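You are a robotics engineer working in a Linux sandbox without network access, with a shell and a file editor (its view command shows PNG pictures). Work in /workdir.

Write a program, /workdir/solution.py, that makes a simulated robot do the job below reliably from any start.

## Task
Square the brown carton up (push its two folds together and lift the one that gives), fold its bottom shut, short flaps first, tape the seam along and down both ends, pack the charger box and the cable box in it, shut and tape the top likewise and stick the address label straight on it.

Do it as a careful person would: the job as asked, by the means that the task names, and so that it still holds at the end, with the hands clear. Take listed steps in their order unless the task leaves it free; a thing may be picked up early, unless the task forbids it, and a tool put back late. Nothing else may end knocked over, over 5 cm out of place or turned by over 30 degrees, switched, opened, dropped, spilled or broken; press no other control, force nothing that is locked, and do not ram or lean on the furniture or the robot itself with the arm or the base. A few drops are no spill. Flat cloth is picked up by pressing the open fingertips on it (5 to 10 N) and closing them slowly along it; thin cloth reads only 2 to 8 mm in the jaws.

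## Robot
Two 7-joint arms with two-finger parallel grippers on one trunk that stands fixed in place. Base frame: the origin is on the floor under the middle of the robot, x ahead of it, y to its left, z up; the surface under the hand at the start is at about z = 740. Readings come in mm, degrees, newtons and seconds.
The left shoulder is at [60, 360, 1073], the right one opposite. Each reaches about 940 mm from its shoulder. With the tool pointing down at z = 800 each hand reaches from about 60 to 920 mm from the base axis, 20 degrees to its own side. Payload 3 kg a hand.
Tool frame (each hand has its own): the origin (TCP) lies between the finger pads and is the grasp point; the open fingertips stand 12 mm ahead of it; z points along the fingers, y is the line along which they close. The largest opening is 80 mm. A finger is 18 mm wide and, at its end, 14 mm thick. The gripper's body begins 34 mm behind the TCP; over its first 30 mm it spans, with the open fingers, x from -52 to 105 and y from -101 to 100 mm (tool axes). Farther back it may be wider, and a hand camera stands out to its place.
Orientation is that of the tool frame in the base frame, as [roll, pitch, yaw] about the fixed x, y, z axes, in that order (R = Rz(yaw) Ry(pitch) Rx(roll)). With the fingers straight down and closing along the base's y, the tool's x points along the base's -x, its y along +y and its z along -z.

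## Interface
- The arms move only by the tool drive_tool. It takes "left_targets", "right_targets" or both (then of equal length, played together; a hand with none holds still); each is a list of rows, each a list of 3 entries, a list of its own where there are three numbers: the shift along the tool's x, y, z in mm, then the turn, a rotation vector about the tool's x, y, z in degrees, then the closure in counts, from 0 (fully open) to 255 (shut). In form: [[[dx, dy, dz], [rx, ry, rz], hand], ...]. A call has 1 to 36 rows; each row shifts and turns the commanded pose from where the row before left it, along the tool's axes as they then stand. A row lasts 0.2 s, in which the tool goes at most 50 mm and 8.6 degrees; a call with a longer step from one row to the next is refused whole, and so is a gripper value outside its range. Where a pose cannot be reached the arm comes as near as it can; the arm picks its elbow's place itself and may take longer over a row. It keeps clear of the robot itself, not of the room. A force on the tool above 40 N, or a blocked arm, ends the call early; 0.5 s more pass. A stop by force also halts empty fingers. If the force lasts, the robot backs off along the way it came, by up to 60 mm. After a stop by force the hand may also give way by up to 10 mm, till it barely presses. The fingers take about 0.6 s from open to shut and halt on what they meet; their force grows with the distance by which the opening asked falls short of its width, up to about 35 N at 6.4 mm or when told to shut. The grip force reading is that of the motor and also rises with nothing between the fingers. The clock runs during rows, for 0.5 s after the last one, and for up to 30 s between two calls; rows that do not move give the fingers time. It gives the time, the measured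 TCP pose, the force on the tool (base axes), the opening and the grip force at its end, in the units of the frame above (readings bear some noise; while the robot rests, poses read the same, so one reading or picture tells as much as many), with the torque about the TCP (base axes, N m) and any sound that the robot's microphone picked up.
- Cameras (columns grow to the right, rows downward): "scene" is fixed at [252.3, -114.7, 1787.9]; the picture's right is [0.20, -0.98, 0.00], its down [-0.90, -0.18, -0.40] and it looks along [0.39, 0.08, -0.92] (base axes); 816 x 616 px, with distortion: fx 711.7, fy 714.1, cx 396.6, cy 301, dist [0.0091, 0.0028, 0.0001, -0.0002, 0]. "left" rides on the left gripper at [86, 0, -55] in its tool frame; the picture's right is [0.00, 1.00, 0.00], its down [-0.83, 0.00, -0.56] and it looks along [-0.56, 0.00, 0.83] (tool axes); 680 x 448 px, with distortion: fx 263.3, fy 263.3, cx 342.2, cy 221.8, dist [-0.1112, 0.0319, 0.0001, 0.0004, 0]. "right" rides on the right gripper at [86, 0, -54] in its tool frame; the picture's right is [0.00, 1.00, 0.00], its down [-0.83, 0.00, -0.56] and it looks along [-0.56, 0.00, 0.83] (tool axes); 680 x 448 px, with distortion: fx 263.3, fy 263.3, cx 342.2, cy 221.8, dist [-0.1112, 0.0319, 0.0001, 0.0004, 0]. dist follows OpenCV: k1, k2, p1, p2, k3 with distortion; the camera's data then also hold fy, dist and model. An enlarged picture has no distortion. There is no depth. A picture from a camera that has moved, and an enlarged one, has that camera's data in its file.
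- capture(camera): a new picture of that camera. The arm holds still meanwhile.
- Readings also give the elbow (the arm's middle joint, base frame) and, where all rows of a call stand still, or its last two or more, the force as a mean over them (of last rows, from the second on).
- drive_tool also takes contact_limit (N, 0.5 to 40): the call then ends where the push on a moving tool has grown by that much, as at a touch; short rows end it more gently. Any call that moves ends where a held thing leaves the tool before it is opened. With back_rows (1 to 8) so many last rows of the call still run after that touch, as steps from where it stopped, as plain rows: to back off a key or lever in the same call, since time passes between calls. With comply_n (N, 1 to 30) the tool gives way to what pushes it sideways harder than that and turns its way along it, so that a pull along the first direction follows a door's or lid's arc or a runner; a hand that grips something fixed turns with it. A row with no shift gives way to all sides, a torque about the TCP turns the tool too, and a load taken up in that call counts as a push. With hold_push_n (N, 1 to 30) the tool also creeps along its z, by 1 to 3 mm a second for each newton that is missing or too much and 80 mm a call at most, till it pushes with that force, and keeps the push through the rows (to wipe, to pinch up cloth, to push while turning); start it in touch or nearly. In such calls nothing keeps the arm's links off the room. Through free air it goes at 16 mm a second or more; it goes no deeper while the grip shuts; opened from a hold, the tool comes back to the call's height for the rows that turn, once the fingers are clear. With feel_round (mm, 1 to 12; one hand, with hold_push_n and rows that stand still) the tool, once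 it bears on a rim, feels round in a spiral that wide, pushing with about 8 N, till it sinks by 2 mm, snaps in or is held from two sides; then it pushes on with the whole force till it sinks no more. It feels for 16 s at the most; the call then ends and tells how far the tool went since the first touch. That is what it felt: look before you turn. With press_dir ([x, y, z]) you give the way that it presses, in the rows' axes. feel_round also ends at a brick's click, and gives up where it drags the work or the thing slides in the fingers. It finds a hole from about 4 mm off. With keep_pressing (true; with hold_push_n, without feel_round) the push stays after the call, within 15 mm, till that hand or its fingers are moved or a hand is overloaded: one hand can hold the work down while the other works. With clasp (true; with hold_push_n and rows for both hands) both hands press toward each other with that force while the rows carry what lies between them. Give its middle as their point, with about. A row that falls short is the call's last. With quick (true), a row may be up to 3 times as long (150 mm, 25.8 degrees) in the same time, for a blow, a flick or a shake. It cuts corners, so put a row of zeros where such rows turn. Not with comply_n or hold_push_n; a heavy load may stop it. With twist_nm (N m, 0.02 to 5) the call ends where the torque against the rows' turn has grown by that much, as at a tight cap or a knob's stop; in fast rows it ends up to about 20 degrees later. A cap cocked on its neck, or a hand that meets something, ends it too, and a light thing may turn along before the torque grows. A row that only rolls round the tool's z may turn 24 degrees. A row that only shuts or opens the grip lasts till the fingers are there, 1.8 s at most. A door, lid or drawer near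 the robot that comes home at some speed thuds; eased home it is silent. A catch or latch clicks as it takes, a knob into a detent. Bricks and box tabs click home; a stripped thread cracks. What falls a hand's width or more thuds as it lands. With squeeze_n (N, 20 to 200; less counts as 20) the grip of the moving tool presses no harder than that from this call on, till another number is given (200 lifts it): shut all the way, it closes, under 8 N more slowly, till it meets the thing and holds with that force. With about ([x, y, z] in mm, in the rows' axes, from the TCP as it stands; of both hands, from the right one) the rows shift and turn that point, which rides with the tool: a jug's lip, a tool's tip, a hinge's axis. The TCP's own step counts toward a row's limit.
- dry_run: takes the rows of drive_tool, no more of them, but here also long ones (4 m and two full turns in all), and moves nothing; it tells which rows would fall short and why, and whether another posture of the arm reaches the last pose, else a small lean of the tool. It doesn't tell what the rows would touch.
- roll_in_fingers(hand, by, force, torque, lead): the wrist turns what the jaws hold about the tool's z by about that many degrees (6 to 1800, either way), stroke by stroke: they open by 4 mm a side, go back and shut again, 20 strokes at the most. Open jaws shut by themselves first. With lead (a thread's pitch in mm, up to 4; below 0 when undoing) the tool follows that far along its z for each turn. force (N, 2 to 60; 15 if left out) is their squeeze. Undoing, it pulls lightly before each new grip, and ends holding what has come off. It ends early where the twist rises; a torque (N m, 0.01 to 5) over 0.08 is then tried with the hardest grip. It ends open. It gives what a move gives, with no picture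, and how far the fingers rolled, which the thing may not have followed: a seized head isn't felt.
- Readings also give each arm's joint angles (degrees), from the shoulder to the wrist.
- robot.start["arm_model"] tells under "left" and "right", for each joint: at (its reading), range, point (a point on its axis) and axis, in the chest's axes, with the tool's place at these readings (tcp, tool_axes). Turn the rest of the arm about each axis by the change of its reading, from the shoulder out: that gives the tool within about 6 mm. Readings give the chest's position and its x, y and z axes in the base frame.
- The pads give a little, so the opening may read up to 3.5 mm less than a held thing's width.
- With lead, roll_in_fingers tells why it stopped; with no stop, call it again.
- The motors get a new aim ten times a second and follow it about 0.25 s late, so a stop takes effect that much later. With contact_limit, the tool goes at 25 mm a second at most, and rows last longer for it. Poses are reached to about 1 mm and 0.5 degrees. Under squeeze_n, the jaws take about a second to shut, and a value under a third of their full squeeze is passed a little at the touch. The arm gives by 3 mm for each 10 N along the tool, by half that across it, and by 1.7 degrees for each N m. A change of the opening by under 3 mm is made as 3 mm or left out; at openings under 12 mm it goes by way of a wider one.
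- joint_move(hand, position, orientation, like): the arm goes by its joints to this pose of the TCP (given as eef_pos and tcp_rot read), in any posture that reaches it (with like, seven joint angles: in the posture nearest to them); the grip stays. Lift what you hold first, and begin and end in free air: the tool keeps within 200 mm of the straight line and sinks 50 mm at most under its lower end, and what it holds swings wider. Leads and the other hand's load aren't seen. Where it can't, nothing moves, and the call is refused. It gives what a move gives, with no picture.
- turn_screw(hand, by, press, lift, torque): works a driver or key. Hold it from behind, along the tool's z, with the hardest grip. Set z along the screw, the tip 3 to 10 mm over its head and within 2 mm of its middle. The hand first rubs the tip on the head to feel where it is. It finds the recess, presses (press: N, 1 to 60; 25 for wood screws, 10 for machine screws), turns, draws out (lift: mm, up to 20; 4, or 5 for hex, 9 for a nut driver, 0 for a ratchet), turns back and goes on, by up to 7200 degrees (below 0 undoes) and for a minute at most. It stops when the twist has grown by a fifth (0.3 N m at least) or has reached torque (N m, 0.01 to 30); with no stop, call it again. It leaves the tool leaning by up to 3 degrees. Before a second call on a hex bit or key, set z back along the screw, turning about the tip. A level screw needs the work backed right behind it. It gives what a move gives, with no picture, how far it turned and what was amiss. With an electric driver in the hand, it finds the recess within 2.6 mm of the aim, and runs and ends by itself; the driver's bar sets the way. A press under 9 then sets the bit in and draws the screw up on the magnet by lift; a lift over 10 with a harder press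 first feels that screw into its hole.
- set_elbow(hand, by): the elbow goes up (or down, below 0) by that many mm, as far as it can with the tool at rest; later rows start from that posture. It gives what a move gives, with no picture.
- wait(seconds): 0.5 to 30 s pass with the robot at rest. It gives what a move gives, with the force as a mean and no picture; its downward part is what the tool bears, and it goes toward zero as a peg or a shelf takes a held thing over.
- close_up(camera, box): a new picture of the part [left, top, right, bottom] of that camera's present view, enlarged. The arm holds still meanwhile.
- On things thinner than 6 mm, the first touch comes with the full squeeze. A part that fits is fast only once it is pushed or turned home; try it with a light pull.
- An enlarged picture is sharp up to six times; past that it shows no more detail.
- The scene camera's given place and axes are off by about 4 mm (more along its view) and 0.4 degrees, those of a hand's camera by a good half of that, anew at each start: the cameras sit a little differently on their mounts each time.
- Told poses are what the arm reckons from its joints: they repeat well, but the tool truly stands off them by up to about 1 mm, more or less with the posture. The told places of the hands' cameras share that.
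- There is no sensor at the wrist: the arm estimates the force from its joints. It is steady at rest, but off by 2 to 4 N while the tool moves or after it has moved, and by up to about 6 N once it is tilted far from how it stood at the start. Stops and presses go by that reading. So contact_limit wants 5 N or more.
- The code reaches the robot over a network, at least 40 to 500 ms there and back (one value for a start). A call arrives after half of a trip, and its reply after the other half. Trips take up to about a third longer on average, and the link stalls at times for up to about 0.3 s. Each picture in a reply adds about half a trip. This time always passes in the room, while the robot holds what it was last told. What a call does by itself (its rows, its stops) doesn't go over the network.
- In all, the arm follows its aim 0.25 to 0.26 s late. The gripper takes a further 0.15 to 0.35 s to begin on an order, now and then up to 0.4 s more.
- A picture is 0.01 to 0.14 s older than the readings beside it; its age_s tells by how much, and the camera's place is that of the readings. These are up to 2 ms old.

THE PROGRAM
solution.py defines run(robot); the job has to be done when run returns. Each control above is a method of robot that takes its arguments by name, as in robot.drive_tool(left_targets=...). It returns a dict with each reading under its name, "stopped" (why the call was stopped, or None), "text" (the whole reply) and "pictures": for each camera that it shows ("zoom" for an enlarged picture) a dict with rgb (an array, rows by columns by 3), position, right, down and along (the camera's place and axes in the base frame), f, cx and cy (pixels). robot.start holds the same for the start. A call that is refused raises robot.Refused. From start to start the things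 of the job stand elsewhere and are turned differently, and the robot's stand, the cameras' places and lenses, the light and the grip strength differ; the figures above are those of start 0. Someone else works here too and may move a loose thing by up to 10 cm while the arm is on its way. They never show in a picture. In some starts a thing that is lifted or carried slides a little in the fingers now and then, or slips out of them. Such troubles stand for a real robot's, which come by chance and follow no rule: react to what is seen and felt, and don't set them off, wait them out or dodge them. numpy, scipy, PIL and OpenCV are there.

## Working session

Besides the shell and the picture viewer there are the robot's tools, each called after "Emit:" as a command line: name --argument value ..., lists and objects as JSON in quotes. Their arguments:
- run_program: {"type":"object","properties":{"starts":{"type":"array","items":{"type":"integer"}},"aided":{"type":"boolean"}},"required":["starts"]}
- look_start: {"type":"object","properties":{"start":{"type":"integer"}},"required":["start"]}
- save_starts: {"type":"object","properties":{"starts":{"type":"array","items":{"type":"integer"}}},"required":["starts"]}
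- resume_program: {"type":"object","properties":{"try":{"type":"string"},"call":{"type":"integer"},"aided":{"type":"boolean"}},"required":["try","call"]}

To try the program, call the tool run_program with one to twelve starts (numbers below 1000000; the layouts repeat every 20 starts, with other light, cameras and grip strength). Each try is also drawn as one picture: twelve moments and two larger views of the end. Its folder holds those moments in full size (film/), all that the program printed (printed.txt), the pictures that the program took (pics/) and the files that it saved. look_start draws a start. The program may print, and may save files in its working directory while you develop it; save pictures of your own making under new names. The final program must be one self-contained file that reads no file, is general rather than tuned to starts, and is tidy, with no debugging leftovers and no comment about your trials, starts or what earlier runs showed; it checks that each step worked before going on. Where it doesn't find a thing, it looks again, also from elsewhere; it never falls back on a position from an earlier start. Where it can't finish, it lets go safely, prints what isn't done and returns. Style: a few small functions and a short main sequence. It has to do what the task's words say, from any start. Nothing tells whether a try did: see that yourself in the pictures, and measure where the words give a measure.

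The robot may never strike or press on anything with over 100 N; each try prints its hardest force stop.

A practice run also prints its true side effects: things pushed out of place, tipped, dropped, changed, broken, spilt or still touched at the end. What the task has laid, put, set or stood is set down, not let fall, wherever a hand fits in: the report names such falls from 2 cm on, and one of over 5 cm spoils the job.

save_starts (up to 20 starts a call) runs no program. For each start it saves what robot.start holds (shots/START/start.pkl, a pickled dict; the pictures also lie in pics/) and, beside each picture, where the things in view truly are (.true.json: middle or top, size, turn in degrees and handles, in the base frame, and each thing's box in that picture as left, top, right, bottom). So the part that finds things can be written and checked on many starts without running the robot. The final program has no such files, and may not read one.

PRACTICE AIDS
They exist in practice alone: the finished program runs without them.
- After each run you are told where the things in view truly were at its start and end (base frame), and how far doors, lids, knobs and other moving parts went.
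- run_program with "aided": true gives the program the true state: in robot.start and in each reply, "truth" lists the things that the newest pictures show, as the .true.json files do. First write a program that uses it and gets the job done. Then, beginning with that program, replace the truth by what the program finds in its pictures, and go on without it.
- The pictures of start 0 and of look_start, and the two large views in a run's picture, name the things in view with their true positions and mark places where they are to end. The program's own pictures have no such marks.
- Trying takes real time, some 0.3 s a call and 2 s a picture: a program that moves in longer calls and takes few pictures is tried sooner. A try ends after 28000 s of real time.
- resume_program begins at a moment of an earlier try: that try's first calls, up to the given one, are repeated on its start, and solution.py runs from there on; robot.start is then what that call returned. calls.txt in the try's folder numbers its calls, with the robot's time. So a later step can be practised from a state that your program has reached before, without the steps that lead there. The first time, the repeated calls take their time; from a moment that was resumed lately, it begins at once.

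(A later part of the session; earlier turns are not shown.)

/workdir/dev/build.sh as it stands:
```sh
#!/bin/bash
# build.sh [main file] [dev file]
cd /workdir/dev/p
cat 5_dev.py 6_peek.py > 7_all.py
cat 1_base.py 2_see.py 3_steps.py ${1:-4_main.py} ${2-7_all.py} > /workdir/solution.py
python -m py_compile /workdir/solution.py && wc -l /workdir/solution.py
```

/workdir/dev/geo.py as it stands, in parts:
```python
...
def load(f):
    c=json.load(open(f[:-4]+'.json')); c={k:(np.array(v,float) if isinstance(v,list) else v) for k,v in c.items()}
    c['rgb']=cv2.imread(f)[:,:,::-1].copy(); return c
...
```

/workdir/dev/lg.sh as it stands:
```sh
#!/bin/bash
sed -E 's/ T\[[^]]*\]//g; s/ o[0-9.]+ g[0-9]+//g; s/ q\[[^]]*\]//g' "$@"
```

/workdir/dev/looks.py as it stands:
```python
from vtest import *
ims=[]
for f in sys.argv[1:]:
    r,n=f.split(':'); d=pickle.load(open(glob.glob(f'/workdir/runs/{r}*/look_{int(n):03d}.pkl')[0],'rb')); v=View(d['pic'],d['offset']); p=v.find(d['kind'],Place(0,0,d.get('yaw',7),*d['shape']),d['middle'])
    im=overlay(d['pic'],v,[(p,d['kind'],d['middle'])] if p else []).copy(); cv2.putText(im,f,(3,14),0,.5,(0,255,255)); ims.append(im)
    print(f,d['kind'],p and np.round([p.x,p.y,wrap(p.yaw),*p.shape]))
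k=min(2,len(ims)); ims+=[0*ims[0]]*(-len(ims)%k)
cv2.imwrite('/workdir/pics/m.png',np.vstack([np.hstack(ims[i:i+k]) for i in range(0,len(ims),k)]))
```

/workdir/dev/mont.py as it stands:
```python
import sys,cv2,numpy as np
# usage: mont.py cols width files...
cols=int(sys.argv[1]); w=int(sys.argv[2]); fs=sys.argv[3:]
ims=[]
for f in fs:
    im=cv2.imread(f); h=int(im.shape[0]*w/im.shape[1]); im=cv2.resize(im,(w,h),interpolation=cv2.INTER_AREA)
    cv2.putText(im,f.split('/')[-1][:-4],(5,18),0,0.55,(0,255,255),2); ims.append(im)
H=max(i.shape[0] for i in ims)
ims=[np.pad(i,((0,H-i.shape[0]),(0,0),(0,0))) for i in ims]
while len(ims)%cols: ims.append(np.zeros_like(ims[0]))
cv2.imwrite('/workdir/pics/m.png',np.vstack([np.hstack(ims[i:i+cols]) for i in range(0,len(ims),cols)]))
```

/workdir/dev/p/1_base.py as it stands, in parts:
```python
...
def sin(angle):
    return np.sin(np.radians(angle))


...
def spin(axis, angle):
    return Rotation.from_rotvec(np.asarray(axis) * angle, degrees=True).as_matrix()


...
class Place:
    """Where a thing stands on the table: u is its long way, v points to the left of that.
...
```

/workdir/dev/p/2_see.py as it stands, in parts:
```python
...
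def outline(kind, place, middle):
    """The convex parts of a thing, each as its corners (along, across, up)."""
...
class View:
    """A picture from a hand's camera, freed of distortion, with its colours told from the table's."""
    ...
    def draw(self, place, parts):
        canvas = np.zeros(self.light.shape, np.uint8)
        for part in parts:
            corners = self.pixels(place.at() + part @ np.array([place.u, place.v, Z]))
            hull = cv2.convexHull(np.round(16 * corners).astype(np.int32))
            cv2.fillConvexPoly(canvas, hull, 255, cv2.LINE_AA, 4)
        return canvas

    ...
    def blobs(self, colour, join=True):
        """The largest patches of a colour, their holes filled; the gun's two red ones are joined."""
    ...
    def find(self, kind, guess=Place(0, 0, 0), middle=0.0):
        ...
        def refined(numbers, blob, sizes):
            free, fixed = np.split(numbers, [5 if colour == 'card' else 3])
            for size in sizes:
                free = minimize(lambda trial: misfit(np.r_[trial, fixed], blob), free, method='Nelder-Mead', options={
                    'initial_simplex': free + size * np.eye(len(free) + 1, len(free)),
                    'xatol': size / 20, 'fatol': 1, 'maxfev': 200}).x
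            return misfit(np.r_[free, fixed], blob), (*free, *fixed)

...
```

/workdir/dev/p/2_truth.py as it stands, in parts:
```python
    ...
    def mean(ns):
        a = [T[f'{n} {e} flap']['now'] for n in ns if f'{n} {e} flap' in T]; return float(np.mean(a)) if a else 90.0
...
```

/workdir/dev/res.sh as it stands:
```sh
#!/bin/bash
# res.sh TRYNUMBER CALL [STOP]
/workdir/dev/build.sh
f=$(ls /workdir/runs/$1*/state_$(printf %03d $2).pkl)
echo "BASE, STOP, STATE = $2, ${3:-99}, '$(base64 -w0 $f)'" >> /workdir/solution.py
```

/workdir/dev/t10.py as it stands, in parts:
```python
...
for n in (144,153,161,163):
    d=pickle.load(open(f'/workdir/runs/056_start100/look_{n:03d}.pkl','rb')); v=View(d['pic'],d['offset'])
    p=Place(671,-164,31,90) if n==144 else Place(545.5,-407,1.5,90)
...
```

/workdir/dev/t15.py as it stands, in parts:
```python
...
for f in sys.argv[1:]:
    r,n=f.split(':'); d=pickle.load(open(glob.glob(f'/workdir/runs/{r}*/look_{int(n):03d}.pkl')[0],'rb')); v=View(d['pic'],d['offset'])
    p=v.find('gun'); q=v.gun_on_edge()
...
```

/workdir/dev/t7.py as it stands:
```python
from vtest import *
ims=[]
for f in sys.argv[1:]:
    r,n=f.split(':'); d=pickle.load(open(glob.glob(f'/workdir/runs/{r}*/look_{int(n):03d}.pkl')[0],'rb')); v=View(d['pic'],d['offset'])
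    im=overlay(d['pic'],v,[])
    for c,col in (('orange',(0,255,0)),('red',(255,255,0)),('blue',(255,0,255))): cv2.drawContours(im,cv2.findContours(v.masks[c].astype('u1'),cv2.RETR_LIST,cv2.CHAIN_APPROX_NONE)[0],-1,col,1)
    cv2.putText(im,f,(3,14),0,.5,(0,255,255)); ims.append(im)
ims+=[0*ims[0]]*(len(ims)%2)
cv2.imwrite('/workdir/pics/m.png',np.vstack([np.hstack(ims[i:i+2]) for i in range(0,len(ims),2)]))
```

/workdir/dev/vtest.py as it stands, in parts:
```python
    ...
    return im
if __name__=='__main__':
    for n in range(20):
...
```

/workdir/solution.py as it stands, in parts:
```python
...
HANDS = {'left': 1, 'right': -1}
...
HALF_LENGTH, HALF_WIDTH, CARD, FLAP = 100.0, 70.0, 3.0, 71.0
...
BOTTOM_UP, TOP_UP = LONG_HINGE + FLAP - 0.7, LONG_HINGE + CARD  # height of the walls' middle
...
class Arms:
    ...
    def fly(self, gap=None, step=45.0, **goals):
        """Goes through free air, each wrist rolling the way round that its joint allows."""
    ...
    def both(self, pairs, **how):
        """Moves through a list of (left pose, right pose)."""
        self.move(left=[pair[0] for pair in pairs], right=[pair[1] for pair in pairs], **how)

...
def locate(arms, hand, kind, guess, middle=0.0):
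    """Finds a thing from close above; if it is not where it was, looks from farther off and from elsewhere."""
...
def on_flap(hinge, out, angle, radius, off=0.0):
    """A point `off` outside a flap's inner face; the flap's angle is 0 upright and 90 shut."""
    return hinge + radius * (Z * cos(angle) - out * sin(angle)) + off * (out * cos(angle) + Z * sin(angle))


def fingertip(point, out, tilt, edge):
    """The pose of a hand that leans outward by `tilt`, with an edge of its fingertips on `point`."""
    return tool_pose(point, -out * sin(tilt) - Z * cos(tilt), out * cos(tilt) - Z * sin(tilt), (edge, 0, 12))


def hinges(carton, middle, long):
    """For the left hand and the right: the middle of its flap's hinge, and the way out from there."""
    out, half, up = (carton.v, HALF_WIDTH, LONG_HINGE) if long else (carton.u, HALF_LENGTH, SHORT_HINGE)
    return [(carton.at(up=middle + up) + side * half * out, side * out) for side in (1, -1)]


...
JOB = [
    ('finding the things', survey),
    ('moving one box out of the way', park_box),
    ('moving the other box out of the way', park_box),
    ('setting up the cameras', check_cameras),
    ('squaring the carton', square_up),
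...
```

```bash
cd /workdir/dev; grep "^@" ../runs/060_start205/log.txt | sed -n 1,40p | grep "open" | head -4; grep "^@" ../runs/060_start208/log.txt | grep "open" | head -4; python looks.py 060_start202:93 060_start203:97 060_start202:84 060_start203:89; for s in 202 203; do awk '/HITCH/{c++} c>=1' ../runs/060_start$s/log.txt | grep "^@\|HITCH" | head -8 | cut -c1-120; done
```

```text
@85 t168 l open 470,-40,76,3,2 iou 0.97
@91 t187 l open 469,-40,74,-44,1 iou 0.97
@93 t189 l open 469,-40,74,-44,1 iou 0.97
@100 t211 l open 469,-39,75,-44,102 iou 0.98
@86 t187 l open 479,-31,79,14,2 iou 0.93
@93 t210 l open 479,-32,77,-42,1 iou 0.95
@95 t212 l open 479,-32,77,-42,2 iou 0.95
@102 t235 l open 478,-33,76,-42,104 iou 0.98
060_start202:93 open [468. -37.  74. -43.   2.]
060_start203:97 open [472. -39.  76. -41.   2.]
060_start202:84 open [470. -37.  75.   3.   2.]
060_start203:89 open [473. -39.  78.   9.   2.]
HITCH ['fold_short_flaps:850', 'both:225', 'move:184'] stopped in row 11 (left hand): the force on the tool passed its l
@107 t270 l open NONE
@109 t274 l open NONE
@111 t280 l open NONE
@113 t285 l open 472,-66,-15,12,6 iou 0.85
@115 t291 l open 466,-66,2,-6,-7 iou 0.84
HITCH ['fold_short_flaps:850', 'both:225', 'move:184'] stopped in row 6 (left hand): the force on the tool passed its li
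@128 t330 l open 474,-66,1,-8,14 iou 0.90
HITCH ['fold_short_flaps:850', 'both:225', 'move:184'] stopped in row 14 (left hand): the force on the tool passed its l
@111 t239 l open NONE
@113 t243 l open NONE
@115 t247 l open NONE
@117 t252 l open NONE
@119 t256 l open NONE
@121 t260 l open NONE
HITCH ['fold_short_flaps:836', 'locate:504'] nothing of the kind "open" is to be seen
```

View /workdir/pics/m.png

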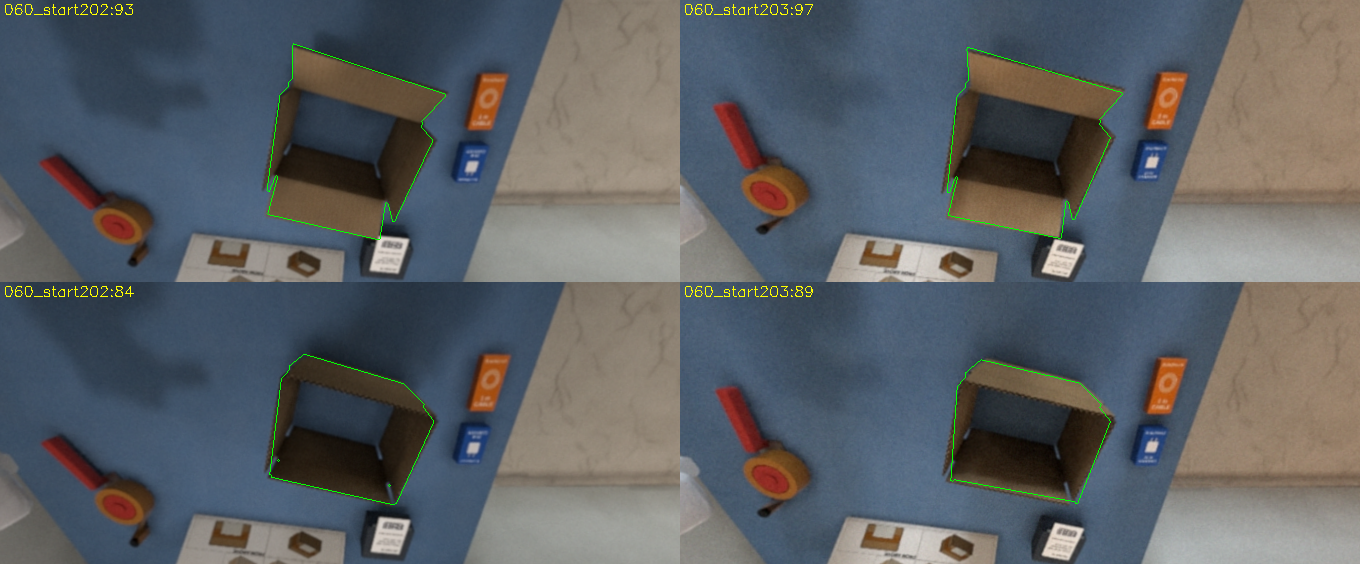

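```bash
cd /workdir/dev; cat > t18.py <<'E'
from vtest import *
import re
def parts(shape,middle,skew):
    out=outline('open',Place(0,0,0,*shape),middle); res=[]
    # body and short flaps: short walls turned by skew
    for i,p in enumerate(out):
        p=p.copy()
        if i==0: p[:,0]+=p[:,1]*sin(skew)
        elif i<3: p[:,0]+=np.sign(p[:,1].mean())*70*sin(skew)
        else:
            c=np.array([np.sign(p[:,0].mean())*100,0,0]); p=(p-c)@spin(Z,-skew).T+c
        res.append(p)
    return res
def fit(d):
    v=View(d['pic'],d['offset']); f=d['found']; blob=v.blobs('card')[0]
    def cost(n):
        dr=v.draw(Place(*n[:3]),parts(n[3:5],d['middle'],n[5]))
        return cv2.norm(cv2.blur(cv2.subtract(dr,blob,dtype=cv2.CV_32F),(7,7)),cv2.NORM_L2SQR)/cv2.norm(blob,cv2.NORM_L2SQR)
    n=np.r_[f,0]
    for s in (4,2,1): n=minimize(cost,n,method='Nelder-Mead',options=dict(initial_simplex=n+s*np.eye(7,6),xatol=.05,fatol=1,maxfev=400)).x
    return n,cost(n),cost(np.r_[f,0])
if __name__=='__main__':
  for r in sys.argv[1:]:
    for dd in sorted(glob.glob(f'/workdir/runs/{r}')):
        log=open(dd+'/log.txt').read()
        if '== 7' not in log: continue
        n=int(re.search(r'== 7.*?\n@(\d+)',log,re.S).group(1)); d=pickle.load(open(dd+f'/look_{n:03d}.pkl','rb'))
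        w=[t['now'] for t in d['truth'] or [] if t.get('name')=='brown carton right wall']
        p,c,c0=fit(d); print(dd[-12:],n,np.round(d['found'],1),np.round(p,1),f'{c:.4f} {c0:.4f}',w)
E
python t18.py '060_*' '059_*' '057_*'
```

```text
060_start200 92 [472.3 -31.   71.8 -42.5   2.1] [471.8 -32.1  73.6 -42.5   1.8   5. ] 0.0049 0.0129 []
060_start201 124 [470.1 -36.1  75.2 -42.5   1.2] [469.8 -36.8  76.1 -42.4   1.2   2.6] 0.0041 0.0066 []
060_start202 93 [467.6 -36.5  74.  -43.1   1.7] [467.3 -37.3  75.1 -43.    1.6   3.5] 0.0051 0.0091 []
060_start203 97 [472.5 -39.4  75.8 -41.    2.2] [472.3 -40.6  77.9 -41.3   1.9   5.6] 0.0055 0.0156 []
060_start204 106 [473.3 -38.3  80.1 -41.5   2.1] [473.1 -39.   81.2 -41.4   1.9   3.2] 0.0062 0.0097 []
060_start205 93 [468.9 -39.8  74.3 -43.6   1.5] [468.9 -40.3  75.2 -43.8   1.3   2.4] 0.0037 0.0058 []
060_start206 104 [471.7 -36.   72.9 -41.1   2.6] [471.4 -37.   74.4 -41.2   2.4   4.1] 0.0079 0.0133 []
060_start207 91 [469.1 -47.   75.7 -42.9   1.3] [469.  -47.5  76.8 -42.9   1.2   2.8] 0.0035 0.0061 []
060_start208 95 [478.9 -32.4  76.7 -41.6   1.6] [478.7 -33.6  78.6 -41.7   1.2   5.1] 0.0051 0.0143 []
059_start113 99 [468.1 -34.8  70.3 -40.9   3.5] [468.  -35.2  71.  -41.1   3.3   2.3] 0.0109 0.0125 [87.0]
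059_start114 91 [470.6 -34.5  75.1 -41.8   1.8] [470.4 -34.5  75.  -41.5   1.9  -0.1] 0.0065 0.0065 [89.9]
059_start115 92 [466.9 -44.6  73.6 -41.7   1.8] [466.7 -45.   74.3 -41.8   1.7   2. ] 0.0055 0.0069 [87.7]
059_start127 91 [466.2 -43.3  77.7 -42.5   1.9] [466.1 -43.6  78.1 -42.6   2.    0.9] 0.0063 0.0066 [88.7]
059_start129 91 [475.1 -29.8  70.9 -45.    1.6] [474.9 -30.6  72.1 -45.    1.3   3.3] 0.0038 0.0077 [86.2]
059_start131 94 [470.5 -34.7  76.4 -42.7   2. ] [470.5 -35.   76.8 -42.7   1.8   1.3] 0.0053 0.0059 [88.2]
057_start108 88 [510.4 -42.6  78.5 -43.    1.1] [510.3 -43.3  79.6 -43.1   0.9   3.1] 0.0040 0.0074 [86.5]
057_start109 87 [505.8 -46.7  74.2 -42.6   1.4] [505.6 -47.3  74.8 -42.6   1.4   1.8] 0.0042 0.0055 [87.2]
057_start110 128 [507.1 -45.6  69.  -42.1   2.3] [506.6 -46.5  70.4 -41.9   2.    4.2] 0.0059 0.0115 [85.3]
057_start112 93 [505.6 -44.5  72.3 -42.8   1.2] [505.3 -45.3  73.8 -42.7   1.    3.8] 0.0024 0.0078 [85.6]
```

```bash
cd /workdir/dev; ls ../runs/060_start203/film ../runs/060_start202/film | tr '\n' ' '; awk '/HITCH/{c++} c>=1' ../runs/060_start203/log.txt | sed -n 2,14p | ./lg.sh | cut -c1-150;  awk '/HITCH/{c++} c>=1' ../runs/060_start202/log.txt | sed -n 2,12p | ./lg.sh | cut -c1-150; grep "^#100 " ../runs/060_start203/log.txt;  grep "^#96 " ../runs/060_start202/log.txt
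```

```text
../runs/060_start202/film: 00_0s.png 01_27s.png 02_45s.png 03_72s.png 04_95s.png 05_127s.png 06_160s.png 07_206s.png 08_246s.png 09_308s.png 10_367s.png 11_452s.png  ../runs/060_start203/film: 00_0s.png 01_21s.png 02_44s.png 03_61s.png 04_81s.png 05_110s.png 06_139s.png 07_183s.png 08_217s.png 09_256s.png 10_323s.png 11_371s.png #102 t221 back_off:262 R[467,-93,937] F[3,-3,1]
#103 t223 back_off:264 R[468,-94,1016] F[1,2,-1]
#104 t225 withdraw:257 R[431,-383,1116] F[1,1,0]
#106 t230 back_off:262 L[488,9,939] F[0,0,1]
#107 t232 back_off:264 L[486,11,1017] F[1,0,-1]
#108 t235 withdraw:257 L[427,332,1116] F[-1,1,-1]
#110 t239 look:1245 L[415,-39,1273] F[-1,2,0]
@111 t239 l open NONE
#112 t243 look:1245 L[383,-38,1366] F[-1,0,-2]
@113 t243 l open NONE
#114 t247 look:1245 L[442,45,1367] F[-1,-1,-1]
@115 t247 l open NONE
#116 t252 look:1245 L[391,300,1367] F[-1,-2,-1]
#98 t250 back_off:262 R[455,-96,946] F[-2,-1,7]
#99 t252 back_off:264 R[456,-97,1017] F[0,0,-3]
#100 t255 withdraw:257 R[431,-380,1117] F[0,0,-1]
#102 t260 back_off:262 L[492,25,952] F[1,1,0]
#103 t262 back_off:264 L[491,26,1016] F[1,1,-1]
#104 t266 withdraw:257 L[428,330,1117] F[2,0,-1]
#106 t270 look:1245 L[410,-37,1272] F[2,1,0]
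@107 t270 l open NONE
#108 t274 look:1245 L[378,-36,1367] F[1,1,0]
@109 t274 l open NONE
#110 t280 look:1245 L[436,48,1367] F[1,0,1]
#100 t217 fold_short_flaps:850 L[488,9,938] F[2,0,8] T[-0.2,0.2,-0.0] o7.3 g0 q[-7,15,45,126,-5,42,-63] R[468,-92,937] F[-1,2,11] T[-0.1,-0.5,0.3] o0.0 g20 q[67,-2,-34,146,3,25,-46] stopped in row 14 (left hand): the force on the tool passed its limit at 45 N (the readings are from after the stop); the commanded pose is now the measured one
#96 t246 fold_short_flaps:850 L[493,26,949] F[2,2,11] T[-0.1,0.4,-0.3] o10.0 g0 q[4,9,32,130,7,39,-75] R[456,-97,946] F[-2,-2,6] T[0.0,-0.2,-0.1] o0.0 g30 q[29,-4,4,147,13,29,-51] stopped in row 11 (left hand): the force on the tool passed its limit at 56 N (the readings are from after the stop); the commanded pose is now the measured one
```

View /workdir/runs/060_start203/film.png

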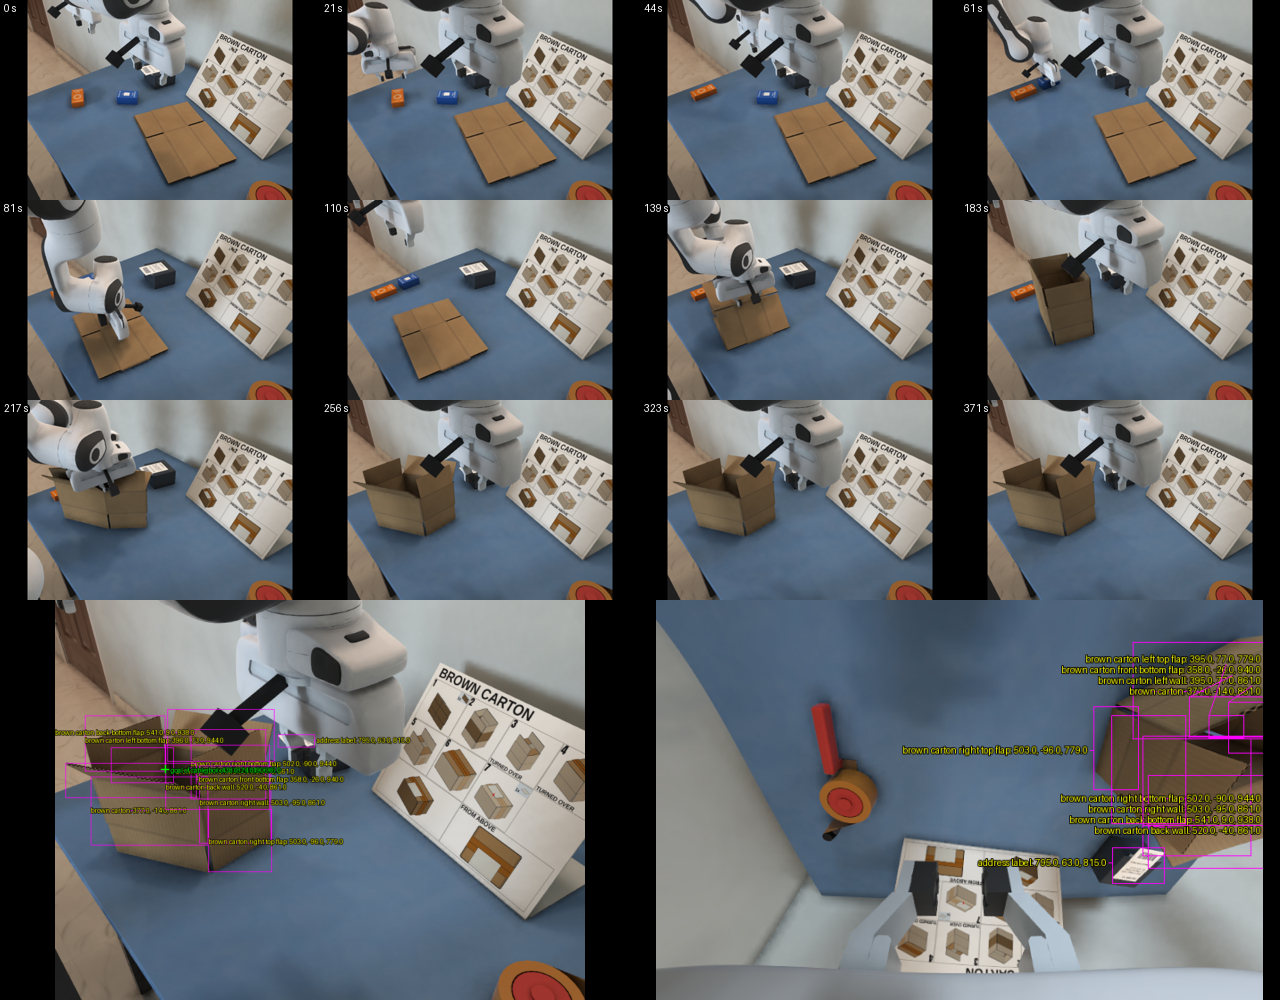

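```bash
cd /workdir/dev; python mont.py 2 680 ../runs/060_start202/film/08_246s.png ../runs/060_start203/film/08_217s.png; cp ../pics/m.png ../pics/m1.png; python t7.py 060_start202:107 060_start203:111; grep -n "" ../runs/060_start202/calls.txt | sed -n 94,99p | cut -c1-200
```

```text
94:94 241.3 s drive_tool
95:95 243.0 s drive_tool
96:96 246.1 s drive_tool
97:97 248.1 s wait
98:98 250.4 s drive_tool
99:99 252.3 s drive_tool
```

View /workdir/pics/m1.png

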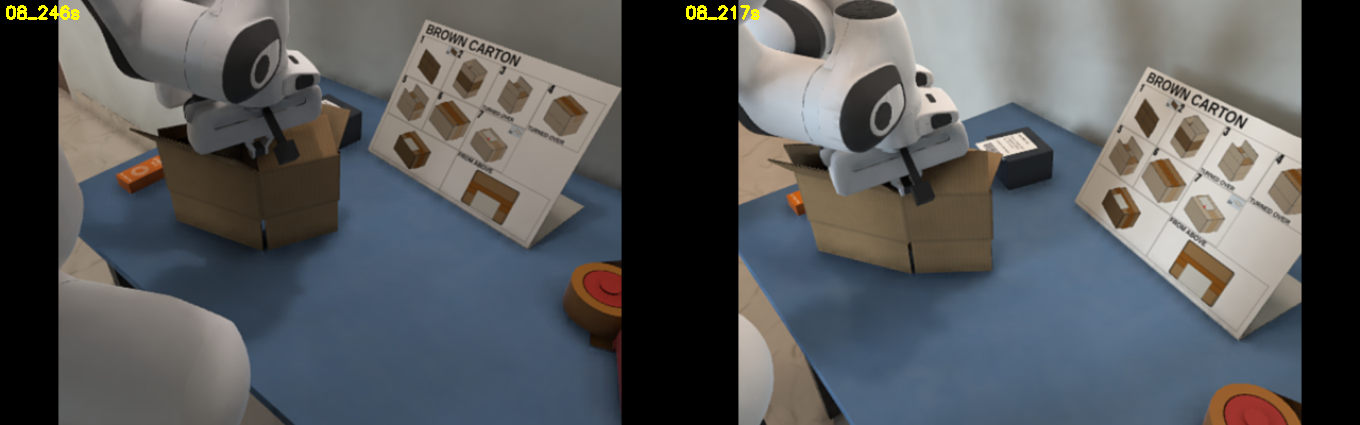

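View /workdir/pics/m.png

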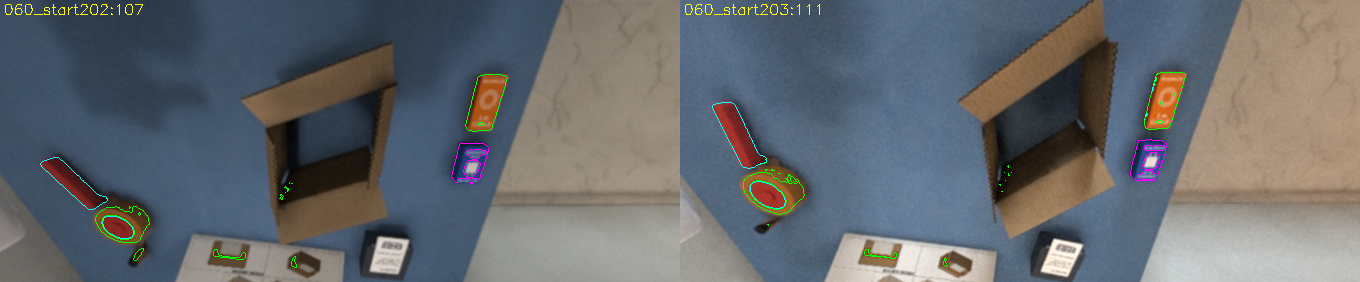

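```bash
cd /workdir/dev; cat > p/x4.py <<'E'


def tr(arms, tag=''):
    r = arms.robot.capture(camera='scene')
    T = {t['name'][13:]: t for t in r.get('truth') or [] if t.get('name', '').startswith('brown carton')}
    log(tag, {k: (t.get('now'), np.round(t['centre'][:2]).astype(int).tolist()) for k, t in T.items() if 'centre' in t and ('bottom' in k or 'right wall' in k)}, 'yaw', T.get('', T.get('inside', {})).get('yaw'))
def slow_fold(arms, seen, middle):
    carton = seen['carton'] = locate(arms, 'left', 'open', seen['carton'], middle)
    first = min(carton.shape[1], 0) - 12
    def pair(angle, lift=0.0):
        def point(hinge, out):
            if angle < 0:
                return on_flap(hinge, out, angle, FLAP, CARD) - 20 * Z
            return on_flap(hinge, out, angle, np.interp(angle, [80, 100], [50, 32]), CARD)
        return [fingertip(point(hinge, out) + lift * Z, out, np.interp(angle, [90, 140], [10, 0]),
                          np.interp(angle, [75, 85], [-9, 9])) for hinge, out in hinges(carton, middle, False)]
    tr(arms, 'before')
    left, right = pair(first, 90)
    arms.fly(left=left, right=right, gap=0)
    arms.both([pair(first)], step=30)
    tr(arms, 'down')
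    for angle in np.arange(first + 9, 60, 9.3):
        arms.both([pair(angle)])
        log('   aim', [np.round(arms.aim[h][0]) for h in HANDS]); tr(arms, f'a{angle:.0f}')
    raise SystemExit
JOB[7] = ('slow', slow_fold, BOTTOM_UP)
E
./res.sh 060_start202 91; cat p/x4.py >> ../solution.py
```

```text
1291 /workdir/solution.py
```

Emit:
resume_program --try "060_start202" --call 91 --aided true

```text
start 202: the program ran to its end; ended at 255 s after 20 calls; force stops 0; side effects: pc carton left bottom is still touched; pc carton right bottom is still touched; picture: runs/061_start202/film.png
truly, at the start (base frame, mm): brown carton middle [507.0, -219.0, 742.0], turned -149.0 degrees; charger box middle [693.0, -116.0, 758.0], turned -159.0 degrees; brown carton inside top [484.0, -181.0, 813.0], turned -149.0 degrees; cable box middle [649.0, 62.0, 753.0], turned 147.0 degrees; address label middle [775.0, 77.0, 815.0], turned -97.0 degrees; brown carton back top flap middle [432.0, -366.0, 751.0], turned to 0.0 degrees (shut 90.0, open 0.0); brown carton back wall middle [388.0, -292.0, 751.0], turned to 178.0 degrees (shut 90.0, open 0.0); brown carton right top flap middle [405.0, -378.0, 744.0], turned to -0.0 degrees (shut 90.0, open 0.0); brown carton front top flap middle [552.0, -293.0, 742.0], turned to 0.0 degrees (shut 90.0, open 0.0); brown carton right wall middle [362.0, -308.0, 744.0], turned to 2.0 degrees (shut 90.0, open 0.0); brown carton left top flap middle [576.0, -274.0, 748.0], turned to 0.0 degrees (shut 90.0, open 0.0); brown carton left wall middle [533.0, -204.0, 748.0], turned to 2.0 degrees (shut 90.0, open 0.0); brown carton back bottom flap middle [343.0, -218.0, 751.0], turned to 0.0 degrees (shut 90.0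, open 0.0); brown carton right bottom flap middle [319.0, -237.0, 744.0], turned to -0.0 degrees (shut 90.0, open 0.0); brown carton front bottom flap middle [462.0, -146.0, 742.0], turned to 0.0 degrees (shut 90.0, open 0.0); brown carton left bottom flap middle [490.0, -133.0, 748.0], turned to 0.0 degrees (shut 90.0, open 0.0)
truly, at the end (base frame, mm): brown carton middle [401.0, -15.0, 861.0], turned -104.0 degrees; charger box middle [549.0, 245.0, 758.0], turned -90.0 degrees; brown carton inside top [471.0, -32.0, 906.0], turned -104.0 degrees; cable box middle [425.0, 246.0, 753.0], turned 90.0 degrees; address label middle [775.0, 77.0, 815.0], turned -97.0 degrees; brown carton left bottom flap middle [486.0, 36.0, 930.0], turned to 51.9 degrees (shut 90.0, open 0.0); brown carton right bottom flap middle [454.0, -109.0, 930.0], turned to 51.5 degrees (shut 90.0, open 0.0); brown carton right wall middle [446.0, -136.0, 861.0], turned to 86.0 degrees (shut 90.0, open 0.0); brown carton left wall middle [494.0, 62.0, 861.0], turned to 86.0 degrees (shut 90.0, open 0.0); brown carton front bottom flap middle [378.0, -9.0, 938.0], turned to -43.1 degrees (shut 90.0, open 0.0); brown carton back bottom flap middle [563.0, -64.0, 938.0], turned to -44.2 degrees (shut 90.0, open 0.0); brown carton back wall middle [538.0, -58.0, 861.0], turned to 94.0 degrees (shut 90.0, open 0.0); brown carton right top flap middle [446.0, -135.0, 779.0], turned to -0.0 degrees (shut 90.0, open 0.0); brown carton left top flap middle [494.0, 62.0, 779.0], turned to 0.0 degrees (shut 90.0, open 0.0); brown carton front top flap middle [402.0, -15.0, 775.0], turned to 0.9 degrees (shut 90.0, open 0.0); brown carton back top flap middle [538.0, -58.0, 775.0], turned to 0.7 degrees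 (shut 90.0, open 0.0)
truly, parts that move: brown carton back top flap turns from 90 (shut) to 0 (open) degrees: 0 at the start, -0.3 to 0.9 on the way, 0.7 at the end; brown carton back wall turns from 90 (shut) to 0 (open) degrees: 178 at the start, 45 to 178 on the way, 94 at the end; brown carton right top flap turns from 90 (shut) to 0 (open) degrees: -0 at the start, -0 to -0 on the way, -0 at the end; brown carton front top flap turns from 90 (shut) to 0 (open) degrees: 0 at the start, 0 to 0.9 on the way, 0.9 at the end; brown carton right wall turns from 90 (shut) to 0 (open) degrees: 2 at the start, 2 to 135 on the way, 86 at the end; brown carton left top flap turns from 90 (shut) to 0 (open) degrees: 0 at the start, 0 to 0 on the way, 0 at the end; brown carton left wall turns from 90 (shut) to 0 (open) degrees: 2 at the start, 2 to 135 on the way, 86 at the end; brown carton back bottom flap turns from 90 (shut) to 0 (open) degrees: 0 at the start, -44.2 to 0 on the way, -44.2 at the end
```

```bash
cd /workdir/dev; sed -E 's/ T\[[^]]*\]//g; s/ o[0-9.]+ g[0-9]+//g; s/ (bottom|flap)//g; s/array//g' ../runs/061_start202/log.txt | grep -v "truth" | cut -c1-260
```

```text
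== 7 slow @91
#92 t234 look:1245 L[411,-37,1273] F[2,2,0] q[-2,-6,48,94,5,91,45]
@93 t234 l open 468,-37,74,-43,2 iou 0.96
before {'right': (0.0, [442, -134]), 'front': (-43.2, [377, -7]), 'left': (0.0, [495, 62]), 'right wall': (85.9, [442, -134]), 'back': (-44.2, [560, -66])} yaw -105.0
#95 t240 slow_fold:1311 L[504,87,1058] F[0,0,1] q[2,-5,26,126,14,57,-86] R[432,-160,1057] F[-1,-1,0] q[26,-24,0,148,10,50,-54]
#96 t242 slow_fold:1312 L[505,86,968] F[0,2,1] q[3,3,27,132,12,43,-85] R[432,-160,967] F[0,-1,0] q[27,-15,0,154,13,35,-57]
down {'left': (0.0, [495, 62]), 'right': (0.0, [442, -134]), 'right wall': (85.9, [442, -134]), 'front': (-43.2, [377, -7]), 'back': (-44.2, [560, -66])} yaw -105.0
#98 t244 slow_fold:1315 L[502,76,969] F[1,1,1] q[4,3,27,132,12,44,-84] R[436,-149,969] F[0,1,-2] q[27,-14,1,153,13,35,-56]
   aim [([501.,  77., 969.]), ([ 435., -150.,  969.])]
a-3 {'right': (0.0, [442, -134]), 'left': (0.0, [495, 62]), 'right wall': (85.9, [442, -134]), 'front': (-43.2, [377, -7]), 'back': (-44.2, [560, -66])} yaw -105.0
#100 t245 slow_fold:1315 L[499,68,969] F[2,3,1] q[4,4,28,131,11,43,-82] R[437,-141,968] F[-1,-4,0] q[28,-13,1,152,13,35,-55]
   aim [([498.,  68., 968.]), ([ 438., -141.,  968.])]
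a6 {'left': (6.9, [493, 58]), 'right': (6.1, [447, -132]), 'right wall': (85.9, [446, -136]), 'front': (-43.1, [378, -10]), 'back': (-44.2, [563, -64])} yaw -104.0
#102 t247 slow_fold:1315 L[498,61,969] F[3,6,2] q[5,4,28,131,11,43,-82] R[440,-134,967] F[-3,-4,-1] q[28,-12,2,151,13,34,-54]
   aim [([496.,  60., 967.]), ([ 440., -133.,  967.])]
a16 {'right': (14.4, [449, -127]), 'left': (14.5, [492, 54]), 'right wall': (85.9, [446, -136]), 'front': (-43.1, [378, -10]), 'back': (-44.2, [563, -64])} yaw -103.0
#104 t249 slow_fold:1315 L[495,53,966] F[3,7,3] q[5,5,28,131,11,43,-80] R[442,-126,966] F[-2,-4,0] q[28,-10,2,150,13,34,-54]
   aim [([494.,  52., 965.]), ([ 442., -125.,  965.])]
a25 {'left': (23.8, [490, 48]), 'right': (23.5, [451, -122]), 'right wall': (85.9, [446, -136]), 'front': (-43.1, [378, -10]), 'back': (-44.2, [563, -64])} yaw -103.0
#106 t251 slow_fold:1315 L[493,46,964] F[3,6,3] q[6,6,28,131,10,42,-80] R[444,-119,961] F[-1,-4,1] q[28,-9,3,149,13,33,-53]
   aim [([492.,  45., 961.]), ([ 444., -118.,  961.])]
a34 {'right': (33.7, [452, -117]), 'left': (32.9, [488, 44]), 'right wall': (85.9, [446, -136]), 'front': (-43.1, [378, -10]), 'back': (-44.2, [563, -64])} yaw -103.0
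#108 t252 slow_fold:1315 L[491,40,958] F[2,5,3] q[6,6,29,130,10,41,-78] R[446,-113,957] F[-2,-4,2] q[29,-8,3,148,13,33,-53]
   aim [([490.,  39., 956.]), ([ 446., -112.,  956.])]
a44 {'right': (42.7, [453, -113]), 'left': (42.2, [487, 39]), 'right wall': (86.1, [446, -136]), 'front': (-43.1, [378, -10]), 'back': (-44.2, [563, -64])} yaw -104.0
#110 t254 slow_fold:1315 L[490,34,952] F[2,6,4] q[7,8,29,130,9,40,-78] R[448,-108,952] F[-2,-6,0] q[29,-6,3,148,13,32,-52]
   aim [([488.,  34., 951.]), ([ 448., -107.,  951.])]
a53 {'left': (51.9, [486, 36]), 'right': (51.5, [454, -109]), 'right wall': (86.0, [446, -136]), 'front': (-43.1, [378, -9]), 'back': (-44.2, [563, -64])} yaw -104.0
```

```bash
cd /workdir/dev; for s in 200 201 204 205; do echo "--- $s"; f=../runs/060_start$s/log.txt; n=$(grep -n HITCH $f | head -1 | cut -d: -f1); sed -n "$((n-9)),$((n+22))p" $f | grep -v "back_off\|withdraw\|look:" | ./lg.sh | cut -c1-150 | head -17; done
```

```text
--- 200
#304 t776 lay_tape:1103 L[564,-36,858] F[-4,0,19] R[332,-5,962] F[0,0,-3] heard: snap
#305 t780 lay_tape:1104 L[564,-36,858] F[-4,0,17] R[491,-331,972] F[-1,0,4]
#306 t783 lay_tape:1105 L[586,127,1012] F[-4,-3,-1] R[492,-331,972] F[-1,0,-1]
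#307 t786 lower_gun:963 R[545,-524,908] F[-1,-1,-3]
#308 t790 lower_gun:964 R[500,-426,769] F[0,-1,-2]
#309 t792 return_gun:972 R[546,-445,768] F[0,0,-2]
#310 t795 return_gun:973 R[546,-446,766] F[0,0,2]
#311 t797 return_gun:974 R[545,-446,916] F[0,0,0]
  match gun -> 0.48
HITCH ['shut_and_tape:1122', 'lower_gun:966', 'return_gun:975'] the "gun" thing is no longer where it was
@321 t819 r gun 606,-390,30,0 iou 0.93
@323 t823 r gun 606,-391,30,0 iou 0.95
#324 t826 grip_gun:929 R[535,-451,917] F[0,-1,1]
  match gun -> 0.93
#326 t829 grip_gun:932 R[536,-451,816] F[-1,-2,0]
#327 t832 grip_gun:932 R[536,-450,767] F[0,0,1]
  lower right -> 0.0
--- 201
== 1 moving one box out of the way @7
@9 t15 l charger 650,104,50,0 iou 0.96
#10 t19 pick_box:570 L[650,104,870] F[0,-2,-1]
  match charger -> 0.91
#12 t20 pick_box:572 L[650,104,810] F[0,2,-2]
#13 t23 pick_box:572 L[649,105,771] F[1,0,-1]
  lower left -> 0.0
#14 t25 pick_box:574 L[649,105,770] F[1,0,-1]
HITCH ['park_box:612', 'pick_box:577'] the charger box is not in the jaws
@22 t38 l charger 570,67,49,0 iou 0.97
@24 t40 l charger 571,66,49,0 iou 0.93
#25 t43 pick_box:570 L[570,67,870] F[-1,0,-1]
  match charger -> 0.97
#27 t45 pick_box:572 L[570,67,810] F[0,0,-2]
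#28 t47 pick_box:572 L[570,66,770] F[0,1,0]
  lower left -> 0.0
#29 t49 pick_box:574 L[570,66,770] F[0,0,0]
--- 204
#4 t9 survey:525 R[431,-380,1119] F[0,0,1]
== 1 moving one box out of the way @4
@6 t11 l cable 576,123,-39,0 iou 0.94
#7 t15 pick_box:570 L[576,122,860] F[0,1,1]
  match cable -> 0.93
#9 t17 pick_box:572 L[576,122,800] F[-1,-1,1]
#10 t19 pick_box:572 L[577,121,778] F[-1,1,3] stopped in row 7 (left hand): the force on the tool changed by as much as was asked; the commanded pose 
  lower left -> 18.3
HITCH ['park_box:612', 'pick_box:573'] the fingers do not get round the cable box
@17 t32 l cable 634,122,-32,0 iou 0.94
@19 t35 l cable 635,122,-33,0 iou 0.95
#20 t38 pick_box:570 L[634,122,860] F[-1,0,1]
  match cable -> 0.95
#22 t40 pick_box:572 L[635,121,800] F[-2,0,2]
#23 t43 pick_box:572 L[635,121,760] F[0,2,1]
  lower left -> 0.0
#24 t45 pick_box:574 L[635,121,760] F[-1,2,0]
--- 205
@208 t458 l open 502,-41,80,-41,-23 iou 0.98
  inside charger -> False
@211 t462 l charger 550,245,180,0 iou 0.95
#212 t464 pick_box:570 L[582,245,877] F[-1,2,1]
  match charger -> 0.96
#214 t465 pick_box:572 L[582,245,816] F[-2,0,2]
#215 t467 pick_box:572 L[583,246,787] F[-1,2,4] stopped in row 8 (left hand): the force on the tool changed by as much as was asked; the commanded pos
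  lower left -> 10.0
HITCH ['pack_box:636', 'pick_box:573'] the fingers do not get round the charger box
@223 t480 l open 502,-41,80,-41,-23 iou 0.98
  inside charger -> False
@226 t484 l charger 533,196,-180,0 iou 0.96
@228 t486 l charger 533,196,-180,0 iou 0.98
#229 t488 pick_box:570 L[564,197,877] F[-2,2,2]
  match charger -> 0.96
#231 t489 pick_box:572 L[564,197,817] F[-1,2,1]
#232 t491 pick_box:572 L[564,196,777] F[-2,2,2]
```

```bash
cd /workdir/dev; ./res.sh 060_start202 91 8; cat >> ../solution.py <<'E'
def attempt(arms, step, *details):
    try: step(arms, *details); return True
    except Hitch as e: log('HITCH', e); return False
E
```

```text
1291 /workdir/solution.py
```

Emit:
resume_program --try "060_start202" --call 91 --aided true

```text
start 202: the program ran to its end; ended at 258 s after 9 calls; force stops 0; side effects: none; picture: runs/062_start202/film.png
truly, at the start (base frame, mm): brown carton middle [507.0, -219.0, 742.0], turned -149.0 degrees; charger box middle [693.0, -116.0, 758.0], turned -159.0 degrees; brown carton inside top [484.0, -181.0, 813.0], turned -149.0 degrees; cable box middle [649.0, 62.0, 753.0], turned 147.0 degrees; address label middle [775.0, 77.0, 815.0], turned -97.0 degrees; brown carton back top flap middle [432.0, -366.0, 751.0], turned to 0.0 degrees (shut 90.0, open 0.0); brown carton back wall middle [388.0, -292.0, 751.0], turned to 178.0 degrees (shut 90.0, open 0.0); brown carton right top flap middle [405.0, -378.0, 744.0], turned to -0.0 degrees (shut 90.0, open 0.0); brown carton front top flap middle [552.0, -293.0, 742.0], turned to 0.0 degrees (shut 90.0, open 0.0); brown carton right wall middle [362.0, -308.0, 744.0], turned to 2.0 degrees (shut 90.0, open 0.0); brown carton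 left top flap middle [576.0, -274.0, 748.0], turned to 0.0 degrees (shut 90.0, open 0.0); brown carton left wall middle [533.0, -204.0, 748.0], turned to 2.0 degrees (shut 90.0, open 0.0); brown carton back bottom flap middle [343.0, -218.0, 751.0], turned to 0.0 degrees (shut 90.0, open 0.0); brown carton right bottom flap middle [319.0, -237.0, 744.0], turned to -0.0 degrees (shut 90.0, open 0.0); brown carton front bottom flap middle [462.0, -146.0, 742.0], turned to 0.0 degrees (shut 90.0, open 0.0); brown carton left bottom flap middle [490.0, -133.0, 748.0], turned to 0.0 degrees (shut 90.0, open 0.0)
truly, at the end (base frame, mm): brown carton middle [400.0, -13.0, 861.0], turned -106.0 degrees; charger box middle [549.0, 245.0, 758.0], turned -90.0 degrees; brown carton inside top [470.0, -32.0, 906.0], turned -106.0 degrees; cable box middle [425.0, 246.0, 753.0], turned 90.0 degrees; address label middle [775.0, 77.0, 815.0], turned -97.0 degrees; brown carton front bottom flap middle [377.0, -6.0, 938.0], turned to -43.2 degrees (shut 90.0, open 0.0); brown carton right bottom flap middle [452.0, -98.0, 908.0], turned to 90.4 degrees (shut 90.0, open 0.0); brown carton right wall middle [441.0, -132.0, 861.0], turned to 88.0 degrees (shut 90.0, open 0.0); brown carton back bottom flap middle [561.0, -63.0, 938.0], turned to -44.2 degrees (shut 90.0, open 0.0); brown carton left bottom flap middle [486.0, 30.0, 910.0], turned to 87.0 degrees (shut 90.0, open 0.0); brown carton right top flap middle [441.0, -132.0, 779.0], turned to -0.0 degrees (shut 90.0, open 0.0); brown carton back wall middle [537.0, -56.0, 861.0], turned to 92.0 degrees (shut 90.0, open 0.0); brown carton left wall middle [497.0, 64.0, 861.0], turned to 88.0 degrees (shut 90.0, open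 0.0)
truly, parts that move: brown carton back top flap turns from 90 (shut) to 0 (open) degrees: 0 at the start, 0 to 0.9 on the way, 0.7 at the end; brown carton back wall turns from 90 (shut) to 0 (open) degrees: 178 at the start, 91.9 to 178 on the way, 92 at the end; brown carton right top flap turns from 90 (shut) to 0 (open) degrees: -0 at the start, -0 to -0 on the way, -0 at the end; brown carton front top flap turns from 90 (shut) to 0 (open) degrees: 0 at the start, 0 to 0.9 on the way, 0.9 at the end; brown carton right wall turns from 90 (shut) to 0 (open) degrees: 2 at the start, 2 to 88.1 on the way, 88 at the end; brown carton left top flap turns from 90 (shut) to 0 (open) degrees: 0 at the start, 0 to 0 on the way, -0 at the end; brown carton left wall turns from 90 (shut) to 0 (open) degrees: 2 at the start, 2 to 88.1 on the way, 88 at the end; brown carton back bottom flap turns from 90 (shut) to 0 (open) degrees: 0 at the start, -58.9 to 0 on the way, -44.2 at the end
DONE
```

```bash
cd /workdir/dev; ./lg.sh ../runs/062_start202/log.txt | cut -c1-200
```

```text
   truth brown carton [400.0, -13.0, 861.0] -105.0 {'tilt': 90}
   truth charger box [549.0, 245.0, 758.0] -90.0 {'tilt': 0}
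   truth cable box [425.0, 246.0, 753.0] 90.0 {'tilt': 0}
   truth address label [775.0, 77.0, 815.0] -97.0 {'tilt': 0}
== 7 folding the short bottom flaps @91
#92 t234 look:1245 L[411,-37,1273] F[1,2,0]
@93 t234 l open 468,-37,74,-43,2 iou 0.97
#94 t239 fold_short_flaps:848 L[505,87,1058] F[0,0,1] R[432,-160,1057] F[0,0,0]
#95 t241 fold_short_flaps:849 L[504,86,968] F[0,1,1] R[432,-160,967] F[-2,-1,1]
#96 t249 fold_short_flaps:850 L[490,38,893] F[-3,-5,6] R[447,-112,892] F[3,6,5]
#97 t251 fold_short_flaps:851 L[493,48,1054] F[1,0,0] R[443,-122,1053] F[-1,0,-2]
#98 t255 fold_short_flaps:852 L[431,330,1121] F[2,0,1] R[430,-379,1120] F[0,-1,0]
#99 t258 look:1245 L[412,-37,1273] F[2,2,1]
@100 t258 l open 469,-36,74,-44,103 iou 0.98
== 8 turning it for the tape @100
DONE
```

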